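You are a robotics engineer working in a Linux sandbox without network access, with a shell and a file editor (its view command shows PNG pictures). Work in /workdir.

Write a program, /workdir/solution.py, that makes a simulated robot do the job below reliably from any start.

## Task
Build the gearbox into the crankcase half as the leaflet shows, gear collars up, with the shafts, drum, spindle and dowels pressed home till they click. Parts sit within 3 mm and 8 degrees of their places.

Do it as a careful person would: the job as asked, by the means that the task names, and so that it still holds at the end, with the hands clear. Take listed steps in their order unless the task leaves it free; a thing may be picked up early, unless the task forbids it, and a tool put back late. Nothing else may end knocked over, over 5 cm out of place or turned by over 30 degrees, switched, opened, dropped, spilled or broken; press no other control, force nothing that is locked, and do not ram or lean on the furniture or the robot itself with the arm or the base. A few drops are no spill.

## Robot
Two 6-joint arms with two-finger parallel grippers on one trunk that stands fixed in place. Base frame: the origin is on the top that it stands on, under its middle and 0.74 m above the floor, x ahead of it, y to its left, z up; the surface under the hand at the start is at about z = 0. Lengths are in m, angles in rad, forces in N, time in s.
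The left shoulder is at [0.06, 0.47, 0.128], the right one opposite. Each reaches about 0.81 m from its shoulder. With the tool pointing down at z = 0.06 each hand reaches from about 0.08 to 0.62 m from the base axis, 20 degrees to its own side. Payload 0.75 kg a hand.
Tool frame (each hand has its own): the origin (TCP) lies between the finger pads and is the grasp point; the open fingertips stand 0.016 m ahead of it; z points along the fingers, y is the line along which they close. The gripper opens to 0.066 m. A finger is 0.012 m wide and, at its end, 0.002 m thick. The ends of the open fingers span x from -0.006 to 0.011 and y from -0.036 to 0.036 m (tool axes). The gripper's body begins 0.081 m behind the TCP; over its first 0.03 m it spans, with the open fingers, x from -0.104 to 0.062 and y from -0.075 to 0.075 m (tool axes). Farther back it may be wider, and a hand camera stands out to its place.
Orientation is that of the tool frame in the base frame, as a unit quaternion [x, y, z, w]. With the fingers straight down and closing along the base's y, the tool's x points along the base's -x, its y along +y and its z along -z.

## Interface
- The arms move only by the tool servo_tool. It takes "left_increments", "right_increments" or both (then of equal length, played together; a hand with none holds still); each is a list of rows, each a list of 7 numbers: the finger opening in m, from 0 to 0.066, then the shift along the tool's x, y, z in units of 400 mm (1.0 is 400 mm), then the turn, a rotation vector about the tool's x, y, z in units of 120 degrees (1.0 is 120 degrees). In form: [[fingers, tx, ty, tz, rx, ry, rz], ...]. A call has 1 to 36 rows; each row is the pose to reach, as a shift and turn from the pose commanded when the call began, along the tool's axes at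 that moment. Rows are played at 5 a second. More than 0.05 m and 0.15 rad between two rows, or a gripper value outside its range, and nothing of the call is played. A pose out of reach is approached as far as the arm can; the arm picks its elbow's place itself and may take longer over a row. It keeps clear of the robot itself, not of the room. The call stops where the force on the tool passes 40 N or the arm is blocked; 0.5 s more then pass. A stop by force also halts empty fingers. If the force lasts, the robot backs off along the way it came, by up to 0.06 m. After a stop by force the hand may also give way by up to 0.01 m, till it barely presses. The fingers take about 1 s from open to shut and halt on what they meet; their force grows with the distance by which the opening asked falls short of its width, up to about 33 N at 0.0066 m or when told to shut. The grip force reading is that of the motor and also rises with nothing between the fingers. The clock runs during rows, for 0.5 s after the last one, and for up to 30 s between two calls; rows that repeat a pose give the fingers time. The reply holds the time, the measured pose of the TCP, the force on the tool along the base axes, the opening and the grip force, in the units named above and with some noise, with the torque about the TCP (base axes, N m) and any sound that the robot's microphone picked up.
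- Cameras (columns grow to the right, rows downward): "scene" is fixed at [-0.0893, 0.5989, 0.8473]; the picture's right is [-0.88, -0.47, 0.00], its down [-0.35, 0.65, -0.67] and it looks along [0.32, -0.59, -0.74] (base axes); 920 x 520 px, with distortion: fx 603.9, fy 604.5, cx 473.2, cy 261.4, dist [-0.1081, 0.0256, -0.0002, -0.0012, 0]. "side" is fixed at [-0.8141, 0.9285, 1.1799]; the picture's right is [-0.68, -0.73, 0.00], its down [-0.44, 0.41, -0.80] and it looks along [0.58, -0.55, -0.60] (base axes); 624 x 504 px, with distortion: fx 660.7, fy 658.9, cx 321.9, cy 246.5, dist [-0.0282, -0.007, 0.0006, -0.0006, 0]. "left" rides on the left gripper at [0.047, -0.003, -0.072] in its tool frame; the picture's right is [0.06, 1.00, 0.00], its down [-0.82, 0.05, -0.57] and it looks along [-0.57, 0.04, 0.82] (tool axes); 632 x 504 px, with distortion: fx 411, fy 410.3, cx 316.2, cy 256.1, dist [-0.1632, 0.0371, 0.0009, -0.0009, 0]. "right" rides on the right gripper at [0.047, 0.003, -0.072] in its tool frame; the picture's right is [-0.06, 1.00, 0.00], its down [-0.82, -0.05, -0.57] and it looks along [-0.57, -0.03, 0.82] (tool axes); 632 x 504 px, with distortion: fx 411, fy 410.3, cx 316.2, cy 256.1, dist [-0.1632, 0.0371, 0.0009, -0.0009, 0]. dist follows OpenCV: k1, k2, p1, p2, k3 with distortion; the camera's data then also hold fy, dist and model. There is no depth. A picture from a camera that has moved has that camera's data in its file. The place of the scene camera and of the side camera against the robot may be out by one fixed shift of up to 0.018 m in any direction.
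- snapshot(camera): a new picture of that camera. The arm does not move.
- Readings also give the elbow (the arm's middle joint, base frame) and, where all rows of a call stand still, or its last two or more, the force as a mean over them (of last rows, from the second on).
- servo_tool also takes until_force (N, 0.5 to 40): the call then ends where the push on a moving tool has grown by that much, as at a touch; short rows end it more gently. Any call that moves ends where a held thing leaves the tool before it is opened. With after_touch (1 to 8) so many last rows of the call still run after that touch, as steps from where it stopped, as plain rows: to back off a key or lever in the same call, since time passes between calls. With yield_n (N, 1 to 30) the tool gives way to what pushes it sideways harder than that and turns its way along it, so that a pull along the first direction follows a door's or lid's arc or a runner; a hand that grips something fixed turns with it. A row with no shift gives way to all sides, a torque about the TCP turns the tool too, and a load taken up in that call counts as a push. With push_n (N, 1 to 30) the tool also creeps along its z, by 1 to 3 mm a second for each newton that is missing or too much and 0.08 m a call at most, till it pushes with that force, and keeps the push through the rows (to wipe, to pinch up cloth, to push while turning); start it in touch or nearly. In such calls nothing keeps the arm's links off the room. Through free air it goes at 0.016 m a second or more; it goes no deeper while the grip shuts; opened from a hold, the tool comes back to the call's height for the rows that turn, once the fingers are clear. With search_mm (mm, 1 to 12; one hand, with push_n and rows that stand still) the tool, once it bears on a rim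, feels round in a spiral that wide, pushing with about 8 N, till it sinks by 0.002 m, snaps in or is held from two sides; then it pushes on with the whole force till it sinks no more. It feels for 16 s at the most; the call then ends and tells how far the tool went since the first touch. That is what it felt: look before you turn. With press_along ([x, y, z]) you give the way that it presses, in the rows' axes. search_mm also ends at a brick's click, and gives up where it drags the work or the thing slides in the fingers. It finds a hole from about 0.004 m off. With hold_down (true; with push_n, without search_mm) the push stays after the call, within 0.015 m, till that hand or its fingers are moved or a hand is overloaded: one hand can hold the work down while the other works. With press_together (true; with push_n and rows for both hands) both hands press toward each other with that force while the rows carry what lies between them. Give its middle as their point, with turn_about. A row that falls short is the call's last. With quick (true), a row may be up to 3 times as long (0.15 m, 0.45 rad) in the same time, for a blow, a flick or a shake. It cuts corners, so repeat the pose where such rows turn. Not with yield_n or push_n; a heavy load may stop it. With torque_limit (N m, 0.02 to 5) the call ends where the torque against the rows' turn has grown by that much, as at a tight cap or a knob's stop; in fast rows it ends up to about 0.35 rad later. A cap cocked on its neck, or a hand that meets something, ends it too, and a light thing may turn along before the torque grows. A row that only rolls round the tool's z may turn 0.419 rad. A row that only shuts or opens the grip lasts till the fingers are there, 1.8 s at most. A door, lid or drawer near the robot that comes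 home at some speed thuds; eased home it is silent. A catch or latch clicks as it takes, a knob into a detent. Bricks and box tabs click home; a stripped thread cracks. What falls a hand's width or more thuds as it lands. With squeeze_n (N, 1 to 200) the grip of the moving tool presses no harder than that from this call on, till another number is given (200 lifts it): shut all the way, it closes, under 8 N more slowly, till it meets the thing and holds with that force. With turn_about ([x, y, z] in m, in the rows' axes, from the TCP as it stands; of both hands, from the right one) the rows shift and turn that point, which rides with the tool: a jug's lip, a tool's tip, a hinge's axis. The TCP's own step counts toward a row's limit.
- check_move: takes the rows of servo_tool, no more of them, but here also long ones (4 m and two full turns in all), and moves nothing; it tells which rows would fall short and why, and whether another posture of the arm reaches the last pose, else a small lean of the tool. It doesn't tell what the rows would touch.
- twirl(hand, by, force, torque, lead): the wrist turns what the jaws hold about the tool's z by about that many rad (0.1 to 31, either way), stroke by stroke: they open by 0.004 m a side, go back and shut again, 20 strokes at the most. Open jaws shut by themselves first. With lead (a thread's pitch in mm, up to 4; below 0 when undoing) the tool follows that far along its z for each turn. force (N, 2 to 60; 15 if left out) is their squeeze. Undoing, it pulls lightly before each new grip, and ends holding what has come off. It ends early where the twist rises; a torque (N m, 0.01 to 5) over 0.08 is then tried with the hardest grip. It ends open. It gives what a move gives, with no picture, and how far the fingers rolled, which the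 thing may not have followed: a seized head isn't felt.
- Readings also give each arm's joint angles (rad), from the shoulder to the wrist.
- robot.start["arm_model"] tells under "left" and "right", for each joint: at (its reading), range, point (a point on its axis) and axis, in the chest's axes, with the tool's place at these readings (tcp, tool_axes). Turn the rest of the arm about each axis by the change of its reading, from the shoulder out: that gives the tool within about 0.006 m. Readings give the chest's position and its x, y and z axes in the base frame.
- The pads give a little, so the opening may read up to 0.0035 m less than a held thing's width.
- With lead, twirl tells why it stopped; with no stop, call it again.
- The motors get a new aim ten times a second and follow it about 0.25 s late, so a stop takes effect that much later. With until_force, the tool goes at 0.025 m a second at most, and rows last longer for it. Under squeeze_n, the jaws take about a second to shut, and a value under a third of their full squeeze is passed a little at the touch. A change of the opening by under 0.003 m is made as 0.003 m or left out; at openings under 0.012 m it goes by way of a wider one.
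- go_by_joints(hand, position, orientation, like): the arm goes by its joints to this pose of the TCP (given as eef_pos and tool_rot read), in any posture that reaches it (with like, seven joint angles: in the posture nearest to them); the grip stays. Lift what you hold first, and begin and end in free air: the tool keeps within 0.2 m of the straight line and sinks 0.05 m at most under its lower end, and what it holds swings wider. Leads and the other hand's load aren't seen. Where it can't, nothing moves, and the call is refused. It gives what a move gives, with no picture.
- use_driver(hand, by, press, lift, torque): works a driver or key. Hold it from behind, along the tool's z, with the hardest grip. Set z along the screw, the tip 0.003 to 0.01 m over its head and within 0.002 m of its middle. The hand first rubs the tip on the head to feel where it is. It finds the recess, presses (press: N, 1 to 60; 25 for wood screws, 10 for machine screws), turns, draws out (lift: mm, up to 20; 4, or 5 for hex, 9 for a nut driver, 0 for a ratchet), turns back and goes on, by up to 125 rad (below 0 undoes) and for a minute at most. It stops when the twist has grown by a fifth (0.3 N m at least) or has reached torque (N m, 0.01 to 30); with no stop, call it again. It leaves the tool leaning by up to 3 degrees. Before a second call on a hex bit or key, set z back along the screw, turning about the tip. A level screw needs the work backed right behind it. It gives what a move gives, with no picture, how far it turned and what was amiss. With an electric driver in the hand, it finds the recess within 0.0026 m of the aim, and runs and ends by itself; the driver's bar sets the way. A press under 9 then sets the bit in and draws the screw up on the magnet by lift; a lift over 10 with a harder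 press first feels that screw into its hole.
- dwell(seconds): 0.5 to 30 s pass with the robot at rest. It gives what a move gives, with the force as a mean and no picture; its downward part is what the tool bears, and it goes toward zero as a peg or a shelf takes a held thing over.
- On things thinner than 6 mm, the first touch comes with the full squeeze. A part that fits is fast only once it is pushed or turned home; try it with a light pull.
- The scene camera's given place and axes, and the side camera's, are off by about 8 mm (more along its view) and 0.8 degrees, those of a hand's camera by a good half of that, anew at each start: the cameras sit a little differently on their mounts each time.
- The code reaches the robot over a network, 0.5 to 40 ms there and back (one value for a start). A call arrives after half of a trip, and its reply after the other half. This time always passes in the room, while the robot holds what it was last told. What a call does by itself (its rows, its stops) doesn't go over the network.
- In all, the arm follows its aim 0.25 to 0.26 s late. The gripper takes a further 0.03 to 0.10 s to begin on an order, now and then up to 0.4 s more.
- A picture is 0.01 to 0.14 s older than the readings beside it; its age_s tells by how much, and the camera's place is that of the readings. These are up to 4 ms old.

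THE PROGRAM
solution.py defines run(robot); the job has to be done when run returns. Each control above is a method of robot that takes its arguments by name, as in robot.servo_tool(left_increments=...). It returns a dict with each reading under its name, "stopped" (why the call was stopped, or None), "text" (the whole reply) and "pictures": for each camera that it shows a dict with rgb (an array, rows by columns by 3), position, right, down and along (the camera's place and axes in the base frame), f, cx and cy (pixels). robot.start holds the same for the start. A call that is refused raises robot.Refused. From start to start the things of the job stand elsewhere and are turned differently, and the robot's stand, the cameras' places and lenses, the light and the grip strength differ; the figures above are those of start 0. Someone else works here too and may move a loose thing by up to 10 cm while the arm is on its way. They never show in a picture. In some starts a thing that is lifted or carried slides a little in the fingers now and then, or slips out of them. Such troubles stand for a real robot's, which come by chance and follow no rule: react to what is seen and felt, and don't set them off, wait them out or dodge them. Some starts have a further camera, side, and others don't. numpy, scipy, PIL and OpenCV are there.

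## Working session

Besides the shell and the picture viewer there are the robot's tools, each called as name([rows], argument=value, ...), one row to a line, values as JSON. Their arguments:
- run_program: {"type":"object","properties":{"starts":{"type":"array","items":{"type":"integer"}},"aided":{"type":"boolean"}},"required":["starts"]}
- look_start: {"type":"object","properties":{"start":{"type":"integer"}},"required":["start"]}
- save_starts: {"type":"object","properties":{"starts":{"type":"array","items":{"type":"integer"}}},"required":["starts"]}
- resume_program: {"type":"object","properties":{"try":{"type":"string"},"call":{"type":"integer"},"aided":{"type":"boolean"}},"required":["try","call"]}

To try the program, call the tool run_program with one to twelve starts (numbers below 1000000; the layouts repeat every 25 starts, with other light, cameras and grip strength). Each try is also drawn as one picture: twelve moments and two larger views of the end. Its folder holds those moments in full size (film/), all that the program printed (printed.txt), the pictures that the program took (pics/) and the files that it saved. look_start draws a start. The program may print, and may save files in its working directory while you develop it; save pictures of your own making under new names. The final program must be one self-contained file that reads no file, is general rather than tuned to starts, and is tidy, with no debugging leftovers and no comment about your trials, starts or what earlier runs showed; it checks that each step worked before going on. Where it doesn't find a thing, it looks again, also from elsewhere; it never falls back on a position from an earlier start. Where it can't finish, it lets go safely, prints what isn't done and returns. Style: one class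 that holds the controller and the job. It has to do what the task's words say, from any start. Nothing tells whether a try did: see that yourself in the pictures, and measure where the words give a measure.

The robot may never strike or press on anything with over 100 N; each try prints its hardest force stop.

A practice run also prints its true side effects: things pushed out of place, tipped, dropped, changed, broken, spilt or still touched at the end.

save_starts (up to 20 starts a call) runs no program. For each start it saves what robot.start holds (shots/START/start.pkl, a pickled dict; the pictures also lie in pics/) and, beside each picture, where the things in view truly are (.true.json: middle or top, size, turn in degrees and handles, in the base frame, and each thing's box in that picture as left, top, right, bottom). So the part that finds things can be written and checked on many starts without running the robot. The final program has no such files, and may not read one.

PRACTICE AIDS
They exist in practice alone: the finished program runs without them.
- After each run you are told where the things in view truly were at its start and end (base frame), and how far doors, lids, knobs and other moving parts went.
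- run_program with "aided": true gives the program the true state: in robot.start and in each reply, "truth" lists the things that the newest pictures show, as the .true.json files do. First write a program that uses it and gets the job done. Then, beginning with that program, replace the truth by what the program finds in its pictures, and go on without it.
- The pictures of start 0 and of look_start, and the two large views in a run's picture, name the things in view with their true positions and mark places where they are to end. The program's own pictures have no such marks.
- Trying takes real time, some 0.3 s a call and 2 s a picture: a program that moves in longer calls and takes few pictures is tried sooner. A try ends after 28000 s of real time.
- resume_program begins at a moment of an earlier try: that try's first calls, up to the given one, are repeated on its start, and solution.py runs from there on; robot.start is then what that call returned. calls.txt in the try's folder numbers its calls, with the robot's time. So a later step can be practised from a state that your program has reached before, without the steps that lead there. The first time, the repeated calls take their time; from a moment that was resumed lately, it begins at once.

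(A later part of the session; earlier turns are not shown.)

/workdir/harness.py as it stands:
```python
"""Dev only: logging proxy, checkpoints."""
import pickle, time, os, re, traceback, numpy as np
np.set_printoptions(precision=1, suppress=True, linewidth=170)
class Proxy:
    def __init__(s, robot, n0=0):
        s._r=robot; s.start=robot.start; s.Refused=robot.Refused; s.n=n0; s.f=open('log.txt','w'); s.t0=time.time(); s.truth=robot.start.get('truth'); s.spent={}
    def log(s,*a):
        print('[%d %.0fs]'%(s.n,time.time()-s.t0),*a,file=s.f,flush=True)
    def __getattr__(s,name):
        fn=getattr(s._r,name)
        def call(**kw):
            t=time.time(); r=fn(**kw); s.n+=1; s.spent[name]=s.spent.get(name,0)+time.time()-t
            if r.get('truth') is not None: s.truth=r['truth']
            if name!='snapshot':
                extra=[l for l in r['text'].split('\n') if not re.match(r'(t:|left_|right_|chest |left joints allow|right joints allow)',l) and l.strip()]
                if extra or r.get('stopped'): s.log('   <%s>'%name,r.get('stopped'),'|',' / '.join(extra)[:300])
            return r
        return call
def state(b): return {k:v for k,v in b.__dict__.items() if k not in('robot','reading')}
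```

```bash
cd /workdir; ls; wc -l gearbox.py exp.py harness.py; sed -n 1,420p gearbox.py
```

```text
__pycache__
an1.py
ba0.py
ba1.py
ba2.py
ba3.py
dev.py
exp.py
fits.py
fr.py
fr2.py
gearbox.py
harness.py
kf.py
kin.py
mont.py
moves.py
pics
plot.py
runs
shots
show.py
solution.py
start0
tmp
truthworld.py
vis.py
 1442 gearbox.py
   77 exp.py
   19 harness.py
 1538 total
"""Builds the gearbox into the crankcase half, in the leaflet's order.

Lengths are in millimetres, angles in radians, and poses are 4 x 4 matrices in the base frame.
"""
from itertools import product
from types import SimpleNamespace as Record

import cv2
import numpy as np
from scipy.ndimage import map_coordinates
from scipy.optimize import least_squares, linear_sum_assignment

DEG = np.pi / 180
X, Y, Z = np.eye(3)


# ---------------------------------------------------------------- poses

def shift(x=0.0, y=0.0, z=0.0):
    pose = np.eye(4)
    pose[:3, 3] = x, y, z
    return pose


def turn(rotation_vector):
    pose = np.eye(4)
    pose[:3, :3] = cv2.Rodrigues(np.asarray(rotation_vector, float))[0]
    return pose


def motion(twist):
    """The pose for a shift and a rotation vector."""
    pose = turn(twist[3:])
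    pose[:3, 3] = twist[:3]
    return pose


def twist_of(pose):
    rotation = pose[:3, :3]
    axis = np.array([rotation[2, 1] - rotation[1, 2], rotation[0, 2] - rotation[2, 0],
                     rotation[1, 0] - rotation[0, 1]]) / 2
    sine, cosine = np.linalg.norm(axis), (np.trace(rotation) - 1) / 2
    if cosine < -0.99:
        return np.r_[pose[:3, 3], cv2.Rodrigues(rotation)[0].ravel()]
    return np.r_[pose[:3, 3], axis * (np.arctan2(sine, cosine) / max(sine, 1e-12))]


def inverse(pose):
    result = np.eye(4)
    result[:3, :3] = pose[:3, :3].T
    result[:3, 3] = -pose[:3, 3] @ pose[:3, :3]
    return result


def carry(pose, points):
    return np.asarray(points, float) @ pose[:3, :3].T + pose[:3, 3]


def unit(vectors):
    return vectors / np.maximum(np.linalg.norm(vectors, axis=-1, keepdims=True), 1e-12)


def pointing_down(heading=0.0, lean=0.0):
    """The tool's attitude; with a lean above zero the fingertips lead along the heading."""
    return turn(Z * heading) @ turn(Y * (np.pi - lean))


# ---------------------------------------------------------------- the arms

SIDE = {"left": -1, "right": 1}
OTHER = {"left": "right", "right": "left"}
SHOULDER = {"left": np.array([60.0, 470.0, 127.9]), "right": np.array([60.0, -470.0, 127.9])}
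UPPER_ARM, FOREARM, WRIST_TO_TCP = np.array([59.5, 0.0, 300.0]), 300.0, 199.7
JOINT_RANGE = np.array([[-3.05, -1.81, 0.30, -3.05, 0.20, -3.05], [1.34, 1.22, 3.10, 3.05, 2.19, 3.05]])
JOINT_PLAY = np.array([4.5, 2.0, 3.0, 2.0, 1.5, 3.0]) * 1e-3
JOINT_PLAY_BY_LOAD = np.array([0.0, 1.05, 0.0, 0.0, 0.0, 0.0]) * 1e-3
JOINT_SAG = np.array([0.0, 2.4, 2.6, 6.0, 2.0, 0.0]) * 1e-3
JOINT_STIFFNESS = np.array([70.0, 200.0, 220.0, 45.0, 75.0, 24.0])
CAMERA_MOUNT = {"left": motion(np.r_[47.0, -3.4, -71.3, np.array([-28.04, -26.46, 83.54]) * DEG]),
                "right": motion(np.r_[46.9, 2.5, -71.7, np.array([-26.82, -28.52, 90.14]) * DEG])}


def arm_chain(hand, joints):
    """The tool's pose, and a point on each joint's axis with that axis."""
    axes = np.array([Z * SIDE[hand], Y, Y, Z * SIDE[hand], Y, Z * SIDE[hand]])
    links = (SHOULDER[hand], np.zeros(3), UPPER_ARM, Z * FOREARM, np.zeros(3), np.zeros(3))
    pose, points, directions = np.eye(4), [], []
    for link, axis, angle in zip(links, axes, joints):
        pose = pose @ motion(np.r_[link, axis * angle])
        points.append(pose[:3, 3])
        directions.append(pose[:3, :3] @ axis)
    return pose @ shift(z=WRIST_TO_TCP), np.array(points), np.array(directions)


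def arm_joints(hand, pose):
    """The elbow-up joint angles for a tool pose; a pose out of reach gives a stretched elbow."""
    wrist = pose[:3, 3] - WRIST_TO_TCP * pose[:3, 2] - SHOULDER[hand]
    upper, crook = np.linalg.norm(UPPER_ARM), np.arctan2(UPPER_ARM[0], UPPER_ARM[2])
    bearing = np.arctan2(wrist[1], wrist[0])
    bend = np.arccos(np.clip((wrist @ wrist - upper ** 2 - FOREARM ** 2) / (2 * upper * FOREARM), -1, 1))
    pitch = (np.arctan2(np.hypot(wrist[0], wrist[1]), wrist[2])
             - np.arctan2(FOREARM * np.sin(bend), upper + FOREARM * np.cos(bend)))
    rest = (turn(Z * bearing) @ turn(Y * (pitch + bend))).T @ pose
    side = SIDE[hand]
    return np.array([bearing * side, pitch - crook, bend + crook, np.arctan2(rest[1, 2], rest[0, 2]) * side,
                     np.arccos(np.clip(rest[2, 2], -1, 1)), np.arctan2(rest[2, 1], -rest[2, 0]) * side])


def within_reach(hand, pose):
    """The pose, drawn toward the shoulder at its own height if it lies too far out."""
    wrist = pose[:3, 3] - WRIST_TO_TCP * pose[:3, 2] - SHOULDER[hand]
    spread = np.hypot(wrist[0], wrist[1])
    excess = max(0.0, 1 - np.sqrt(max(598 ** 2 - wrist[2] ** 2, 1.0)) / spread)
    return shift(*(-excess * wrist[:2])) @ pose


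def joint_margin(joints):
    """How far the joints are from their limits, and the upper arm from leaning out over the stand's side."""
    return min((joints - JOINT_RANGE[0]).min(), (JOINT_RANGE[1] - joints).min(),
               0.19 + np.sin(joints[1]) * np.sin(joints[0]))


def sag_and_play(hand, joints):
    """How far the arm's weight turns each joint, and how far a motor must lead its joint to overcome friction."""
    tool, points, axes = arm_chain(hand, joints)
    torque = np.zeros(6)
    for mass, centre, carried_by in ((0.8, 0.3 * points[1] + 0.7 * points[2], 2),
                                     (0.9, 0.5 * (points[2] + points[3]), 3),
                                     (0.9, carry(tool, [-10, 0, -125]), 6)):
        lever = centre - points[:carried_by]
        torque[:carried_by] += 9.81e-3 * mass * (lever[:, 0] * axes[:carried_by, 1] - lever[:, 1] * axes[:carried_by, 0])
    return JOINT_SAG * torque, JOINT_PLAY + JOINT_PLAY_BY_LOAD * abs(torque)


# ---------------------------------------------------------------- shapes

def disc(radius, bottom, top, x=0.0, y=0.0):
    """A solid is an upright prism: centre, yaw, half length, half width, corner radius, bottom, top."""
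    return x, y, 0.0, 0.0, 0.0, radius, bottom, top


def block(start, end, width, bottom, top):
    (x, y), (dx, dy) = np.add(start, end) / 2, np.subtract(end, start)
    return x, y, np.arctan2(dy, dx), np.hypot(dx, dy) / 2, width / 2, 0.0, bottom, top


def wall(corners, width, bottom, top):
    return [block(start, end, width, bottom, top) for start, end in zip(corners, corners[1:])]


def distances(solids, points):
    """The signed distance from each point to the nearest of the solids."""
    x, y, yaw, length, width, radius, bottom, top = np.asarray(solids, np.float32).T
    points = np.asarray(points, np.float32)
    dx, dy = points[..., :1] - x, points[..., 1:2] - y
    along = abs(dx * np.cos(yaw) + dy * np.sin(yaw)) - length
    across = abs(dy * np.cos(yaw) - dx * np.sin(yaw)) - width
    flat = np.hypot(np.maximum(along, 0), np.maximum(across, 0)) + np.minimum(np.maximum(along, across), 0) - radius
    tall = np.maximum(points[..., 2:] - top, bottom - points[..., 2:])
    return (np.hypot(np.maximum(flat, 0), np.maximum(tall, 0)) + np.minimum(np.maximum(flat, tall), 0)).min(-1)


def outline(solid, spacing):
    """Points round a solid's footprint, and their outward normals."""
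    x, y, yaw, length, width, radius = solid[:6]
    if radius:
        angles = np.linspace(0, 2 * np.pi, int(2 * np.pi * radius / spacing) + 4, endpoint=False)
        normals = np.c_[np.cos(angles), np.sin(angles), 0 * angles]
        return [x, y, 0] + radius * normals, normals
    corners = np.array([[1, 1, 0], [-1, 1, 0], [-1, -1, 0], [1, -1, 0]]) * [length, width, 0]
    sides = [np.linspace(a, b, int(np.linalg.norm(b - a) / spacing) + 1, endpoint=False)
             for a, b in zip(corners, np.roll(corners, -1, 0))]
    normals = np.concatenate([np.tile(normal, (len(side), 1)) for side, normal in zip(sides, (Y, -X, -Y, X))])
    return carry(shift(x, y) @ turn(Z * yaw), np.concatenate(sides)), carry(turn(Z * yaw), normals)


def skin(solids, spacing):
    """Points on the sides of the solids."""
    return np.concatenate([outline(solid, spacing)[0] + Z * height for solid in solids
                           for height in np.linspace(solid[6], solid[7], int((solid[7] - solid[6]) / spacing) + 2)])


def finger_slice(z):
    """The finger's extent along the tool's x and, from its pad outward, along y."""
    sections = np.array([[-72, -30, 24, 8, 30], [-50, -33, 29, 7, 27], [-20, -20, 18, 3.5, 18],
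                         [0, -11, 13, 1, 10], [16, -4.5, 9.5, 0, 2.5]])
    return [np.interp(z, sections[:, 0], column) for column in sections[:, 1:].T]


def finger_skin():
    slices = []
    for z in (16, 13, 10, 6, 2, -2, -7, -12, -18, -25, -32, -40, -48, -56, -64, -72):
        back, front, inner, outer = finger_slice(z)
        middle = (inner + outer) / 2
        slices.append(outline(block((back, middle), (front, middle), outer - inner, z, z), 4.5 - z / 16)[0] + Z * z)
    return np.concatenate(slices)


FINGER = finger_skin()
FINGER_FACE = np.array([[x, 0, z] for z in np.arange(-24, 16.1, 1.0) for x in np.linspace(*finger_slice(z)[:2], 12)])
HAND_BODY = np.concatenate([
    skin([block((-38, 0), (30, 0), 158, -108, -71), block((20, 0), (64, 0), 26, -125, -68),
          block((-122, 0), (-45, 0), 58, -150, -87), block((-18, 0), (10, 0), 130, -72, -71),
          block((-100, 0), (-65, 0), 20, -88, -87)], 13),
    skin([block((-52, 0), (32, 0), 76, -235, -110)], 24)])


def hand_skin(opening):
    finger = FINGER + Y * opening / 2
    return np.concatenate([finger, finger * [1, -1, 1], HAND_BODY])


def pinch_pose(x, y, low, high, attitude):
    """The tool pose whose pads reach down to `low` and, up to `high`, are centred on the place."""
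    face = carry(attitude, FINGER_FACE)
    lowest = face[:, 2].min()
    centre = face[face[:, 2] <= lowest + high - low].mean(0)
    return shift(x - centre[0], y - centre[1], low - lowest) @ attitude


# ---------------------------------------------------------------- the parts

UNSEEN, BENCH, RED, STEEL, BROWN, YELLOW = range(6)


def model(kind, colour, solids, body=None, profiles=()):
    """A part as it stands when built in, with its origin on its axis at its foot.

    `solids` are what it bumps with. Its edges in a picture are those of `body` and of the `profiles`.
    """
    points = skin(solids, 6)
    corners = [np.concatenate([outline(solid, 3)[0] + Z * height for height in solid[6:]]) for solid in solids]
    return Record(kind=kind, colour=colour, solids=np.array(solids), skin=points, corners=corners,
                  body=np.array(body or solids), profiles=profiles, middle=((points.min(0) + points.max(0)) / 2).round(),
                  height=max(solid[7] for solid in solids), radius=max(solid[5] for solid in solids))


def ring(radius, height, x=0.0, y=0.0):
    """A profile is a closed line of corners, anticlockwise, with the heights of its bottom and top."""
    angles = np.linspace(0, 2 * np.pi, 41)
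    return np.c_[x + radius * np.cos(angles), y + radius * np.sin(angles)], height, height


def gear(diameter, collar, height):
    radius = diameter / 2
    grooves = [ring(radius - inset, 10) for inset in (3.0, 4.2) if radius - 4.2 > collar / 2 + 1]
    return model("gear", STEEL, [disc(radius, 0, 10), disc(collar / 2, 10, height)], [disc(collar / 2, 10, height)],
                 [ring(7.6, height), ring(radius + 1.8, 10), *grooves])


PRONG = [(47, 14.7), (39, 14.7), (30.5, 11), (25.5, 3)]
FORK_SIDE = np.array([(28.7, 3), (31.5, 9), (38, 12.7), (47.8, 12.8), (47.8, 16.8), (40.5, 17.2), (36, 16.3),
                      (29, 12.2), (24.5, 6), (6, 6)])
FORK_PROFILE = np.r_[FORK_SIDE[::-1] * [1, -1], FORK_SIDE], 0, 4
SHAFT_TIP = [disc(6.7, 79, 85), disc(5, 85, 89)]
MODELS = {
    "mainshaft": model("shaft", STEEL, [disc(5, 0, 10), disc(10, 10, 26), disc(7.4, 26, 79), *SHAFT_TIP]),
    "countershaft": model("shaft", STEEL, [disc(5, 0, 10), disc(7.4, 10, 79), *SHAFT_TIP]),
    "kick spindle": model("shaft", BROWN, [disc(5, 0, 10), disc(11, 10, 13), disc(7.4, 13, 103)]),
    "largest countershaft gear": gear(58, 24, 16),
    "large countershaft gear": gear(52, 24, 16),
    "small countershaft gear": gear(46, 24, 16),
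    "smallest countershaft gear": gear(37, 24, 13),
    "small mainshaft gear": gear(26, 21, 16),
    "medium mainshaft gear": gear(32, 23, 16),
    "large mainshaft gear": gear(42, 23, 13),
    "kick pinion": model("gear", BROWN, [disc(14.5, 0, 10)], [disc(12.6, 0, 10)], [ring(7.6, 10), ring(16.3, 10)]),
    "shift fork": model("fork", YELLOW, [disc(8, 0, 16), block((5, 0), (27, 0), 11.5, 0, 4), *wall(PRONG, 4.3, 0, 4),
                                           *wall(np.multiply(PRONG, [1, -1]), 4.3, 0, 4)],
                        [disc(8, 0, 16)], [ring(5.3, 16), FORK_PROFILE]),
    "thrust washer": model("washer", STEEL, [disc(13, 0, 2)], profiles=[ring(7.7, 2)]),
    "shift drum": model("drum", STEEL, [disc(5, 0, 12), disc(15, 12, 68), disc(6, 68, 80)]),
    "oil strainer": model("strainer", STEEL, [block((-18, 0), (18, 0), 5, 0, 34)]),
    "case dowel": model("dowel", STEEL, [disc(5, 0, 24)], profiles=[ring(3.5, 0), ring(3.5, 24)])}

MAIN, COUNTER, RAIL, SPINDLE = (0, 0), (0, -40), (35.5, -20), (-23.7, -77.9)


def stage(name, place, seat, entry, drops=(0,), yaw=0.0):
    """A part's place in the case, the heights of its foot when seated and when entering, and where it may be let go."""
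    return Record(name=name, place=place, seat=seat, entry=entry, drops=drops, yaw=yaw * DEG)


STAGES = (
    stage("mainshaft", MAIN, 28, 40, (3,)), stage("countershaft", COUNTER, 28, 40, (3,)),
    stage("largest countershaft gear", COUNTER, 40, 117, (0, 8, 16)),
    stage("small mainshaft gear", MAIN, 56, 117, (0, 8)), stage("large countershaft gear", COUNTER, 56, 117, (0, 8)),
    stage("shift fork", RAIL, 66, 106, yaw=-150.6),
    stage("medium mainshaft gear", MAIN, 72, 117, (0, 8)), stage("small countershaft gear", COUNTER, 72, 117, (0, 8)),
    stage("shift fork", RAIL, 82, 106, yaw=150.6),
    stage("large mainshaft gear", MAIN, 88, 117, (0, 6)), stage("smallest countershaft gear", COUNTER, 88, 117, (0, 6)),
    stage("thrust washer", MAIN, 101, 117, (1, 4)), stage("thrust washer", COUNTER, 101, 117, (1, 4)),
    stage("kick spindle", SPINDLE, 28, 40, (3,)), stage("shift drum", (63, -20), 28, 40, (3,)),
    stage("kick pinion", SPINDLE, 41, 131, (0, 8, 16, 26)), stage("oil strainer", (-43.2, 22), 22, 44, (0, 5, 10), 90),
    stage("case dowel", (-50, 72), 43, 55, (4, 6)), stage("case dowel", (52, -94), 43, 55, (4, 6)))

RIM = [(-59, -75), (-60, 0), (-56, 50), (-47, 85), (-30, 106), (0, 114), (30, 108), (48, 90), (55, 60), (63, 30),
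       (82, 5), (87, -20), (81, -55), (62, -86), (35, -100), (-10, -111), (-40, -104), (-54, -92), (-59, -75)]
CASE = [block((-80, -2.5), (110, -2.5), 265, 0, 8), block((-55, -5), (50, -5), 190, 0, 22), *wall(RIM, 9, 0, 54),
        disc(19.5, 0, 40, *MAIN), disc(19.5, 0, 40, *COUNTER), disc(33.5, 0, 39, 6, 72), disc(12, 0, 40, *SPINDLE),
        disc(12, 0, 40, 63, -20), disc(10, 0, 55, -50, 72), disc(10, 0, 55, 52, -94),
        disc(6.5, 0, 66, *RAIL), disc(5, 0, 106, *RAIL),
        block((-43.2, 0), (-43.2, 8), 13, 0, 44), block((-43.2, 36), (-43.2, 44), 13, 0, 44),
        *(disc(7, 0, 54, *lug) for lug in ((-62, 33), (-62, -77), (-12, -113), (75, -58), (87, 2), (55, 72), (42, 101), (-14, 114))),
        *(disc(8, 0, 15, x, y) for x in (-68, 98) for y in (-123, 118))]
ROBOT = [disc(54, 0, 65), disc(42, 0, 130), disc(28, 0, 260, -20),
         *(disc(radius, 0, top, *SHOULDER[hand][:2]) for hand in SIDE for radius, top in ((108, 16), (72, 90), (64, 200)))]
RACKS = (
    Record(length=213, width=46, ribs=[],
           slots=(("mainshaft", shift(-80.5, 0, 6)), ("countershaft", shift(-30.5, 0, 6)), ("kick spindle", shift(79.5, 0, 6)))),
    Record(length=136, width=90, ribs=[block((-29, 11), (-29, 43), 7, 0, 24), block((27, 11), (27, 43), 7, 0, 24),
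                                       block((14, -21), (60, -21), 18, 0, 24)],
           slots=(("thrust washer", shift(-29, 27, 24)), ("thrust washer", shift(27, 27, 24)), ("oil strainer", shift(37, -21, 16)))))
RACK_TOP = 16.0


# ---------------------------------------------------------------- pictures

def project(view, points):
    local = carry(inverse(view.camera), points)
    depth = np.maximum(local[..., 2], 1.0)
    x, y = np.clip(local[..., 0] / depth, -1.4, 1.4), np.clip(local[..., 1] / depth, -1.4, 1.4)
    k1, k2, p1, p2 = view.distortion[:4]
    r2 = x * x + y * y
    gain = 1 + k1 * r2 + k2 * r2 * r2
    bent = np.stack([x * gain + 2 * p1 * x * y + p2 * (r2 + 2 * x * x),
                     y * gain + p1 * (r2 + 2 * y * y) + 2 * p2 * x * y], -1)
    return bent * view.focal + view.centre


def sight_lines(view, pixels):
    matrix = np.array([[view.focal[0], 0, view.centre[0]], [0, view.focal[1], view.centre[1]], [0, 0, 1]])
    flat = cv2.undistortPointsIter(np.asarray(pixels, float).reshape(-1, 1, 2), matrix, view.distortion,
                                   None, None, (cv2.TERM_CRITERIA_COUNT, 12, 0)).reshape(-1, 2)
    return np.c_[flat, np.ones(len(flat))] @ view.camera[:3, :3].T


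def onto_level(view, pixels, height):
    lines, eye = sight_lines(view, pixels), view.camera[:3, 3]
    return eye + lines * ((height - eye[2]) / np.minimum(lines[:, 2], -1e-3))[:, None]


def sample(image, pixels):
    return map_coordinates(image, [pixels[..., 1], pixels[..., 0]], order=1, mode="nearest")


def colour_channels(rgb):
    red, green, blue = cv2.split(cv2.GaussianBlur(rgb.astype(np.float32), (0, 0), 0.7))
    return {"light": np.log((red + green + blue) / 3 + 8), "red": 2 * (red - green) / (red + green + 16),
            "blue": 2 * (blue - red) / (blue + red + 16)}


def finger_mask(view):
    mask = np.zeros(view.rgb.shape[:2], np.uint8)
    camera = Record(**{**vars(view), "camera": inverse(view.tool) @ view.camera})
    for side in (1, -1):
        finger = (FINGER[FINGER[:, 2] > -58] + Y * (view.width / 2 - 0.3)) * [1, side, 1]
        cv2.fillConvexPoly(mask, cv2.convexHull(project(camera, finger).astype(np.int32)), 1)
    return cv2.dilate(mask, np.ones((5, 5), np.uint8)) > 0


def edge_field(view):
    """Edge strength and direction at each pixel, as a complex number of twice the normal's angle."""
    if not hasattr(view, "edges"):
        field = 0
        for name, gain in (("light", 1.0), ("red", 1.3), ("blue", 1.6)):
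            smooth = cv2.GaussianBlur(view.channels[name], (0, 0), 0.5 if name == "light" else 0.9)
            field = field + (gain / 8 * (cv2.Sobel(smooth, -1, 1, 0) + 1j * cv2.Sobel(smooth, -1, 0, 1))) ** 2
        view.hidden = finger_mask(view)
        view.edges = np.where(view.hidden, 0, field).astype(np.complex64)
    return view.edges


def steady_edges(fields):
    """The edges that at least two of the fields share."""
    best, agreement = fields[0], 0
    for index, first in enumerate(fields):
        for second in fields[:index]:
            shared = (first * second.conj()).real / (np.sqrt(abs(first * second)) + 1e-9)
            shared = np.minimum(shared, 3 * np.minimum(abs(first), abs(second)))
            both = (first + second) / (abs(first + second) + 1e-9) * np.maximum(shared, 0)
            best, agreement = np.where(shared >= agreement, both, best * (agreement > 0)), np.maximum(shared, agreement)
    return best


def visible_edges(view, shape, pose, spacing):
    """Points on the part's edges that the camera can see, in the part's frame, with their picture normals."""
    eye, points, tangents = carry(inverse(pose), view.camera[:3, 3]), [], []
    for index, solid in enumerate(shape.body):
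        rim, normals = outline(solid, spacing)
        x, y, _, _, _, radius, bottom, top = solid
        groups = [(rim + Z * height, np.cross(Z, normals)) for height in (bottom, top)]
        span = np.hypot(eye[0] - x, eye[1] - y)
        if radius and span > radius:
            angles = np.arctan2(eye[1] - y, eye[0] - x) + np.array([-1, 1]) * np.arccos(radius / span)
            posts = np.c_[x + radius * np.cos(angles), y + radius * np.sin(angles), [0, 0]]
        else:
            posts = rim[(normals != np.roll(normals, 1, 0)).any(1)] if top - bottom > 10 and not radius else []
        heights = np.arange(bottom + spacing, top - spacing / 2, spacing)[:, None]
        groups += [(post + heights * Z, np.tile(Z, (len(heights), 1))) for post in posts]
        own, directions = (np.concatenate(column) for column in zip(*groups))
        if len(shape.body) > 1:
            free = distances(np.delete(shape.body, index, 0), own) > 0.3
            own, directions = own[free], directions[free]
        points.append(own)
        tangents.append(directions)
    for corners, bottom, top in shape.profiles:
        lengths = np.r_[0, np.cumsum(np.linalg.norm(np.diff(corners, axis=0), axis=1))]
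        marks = np.linspace(0, lengths[-1], int(lengths[-1] / spacing) + 8)
        line = np.c_[np.interp(marks, lengths, corners[:, 0]), np.interp(marks, lengths, corners[:, 1]), 0 * marks]
        rim, directions = (line[1:] + line[:-1]) / 2, unit(np.diff(line, axis=0))
        facing = (((eye - rim) * np.cross(directions, Z)).sum(1) > 0) & (bottom < top)
        points += [rim + Z * top, rim[facing] + Z * bottom]
        tangents += [directions, directions[facing]]
    points, tangents = np.concatenate(points), np.concatenate(tangents)
    rays = points[:, None] + unit(eye - points)[:, None] * np.geomspace(1.2, 90, 16)[:, None]
    clear = (distances(shape.body, rays) > -0.12).all(1)
    points, tangents = points[clear], tangents[clear]
    pixels = project(view, carry(pose, points))
    along = unit(project(view, carry(pose, points + 0.1 * tangents)) - pixels)
```

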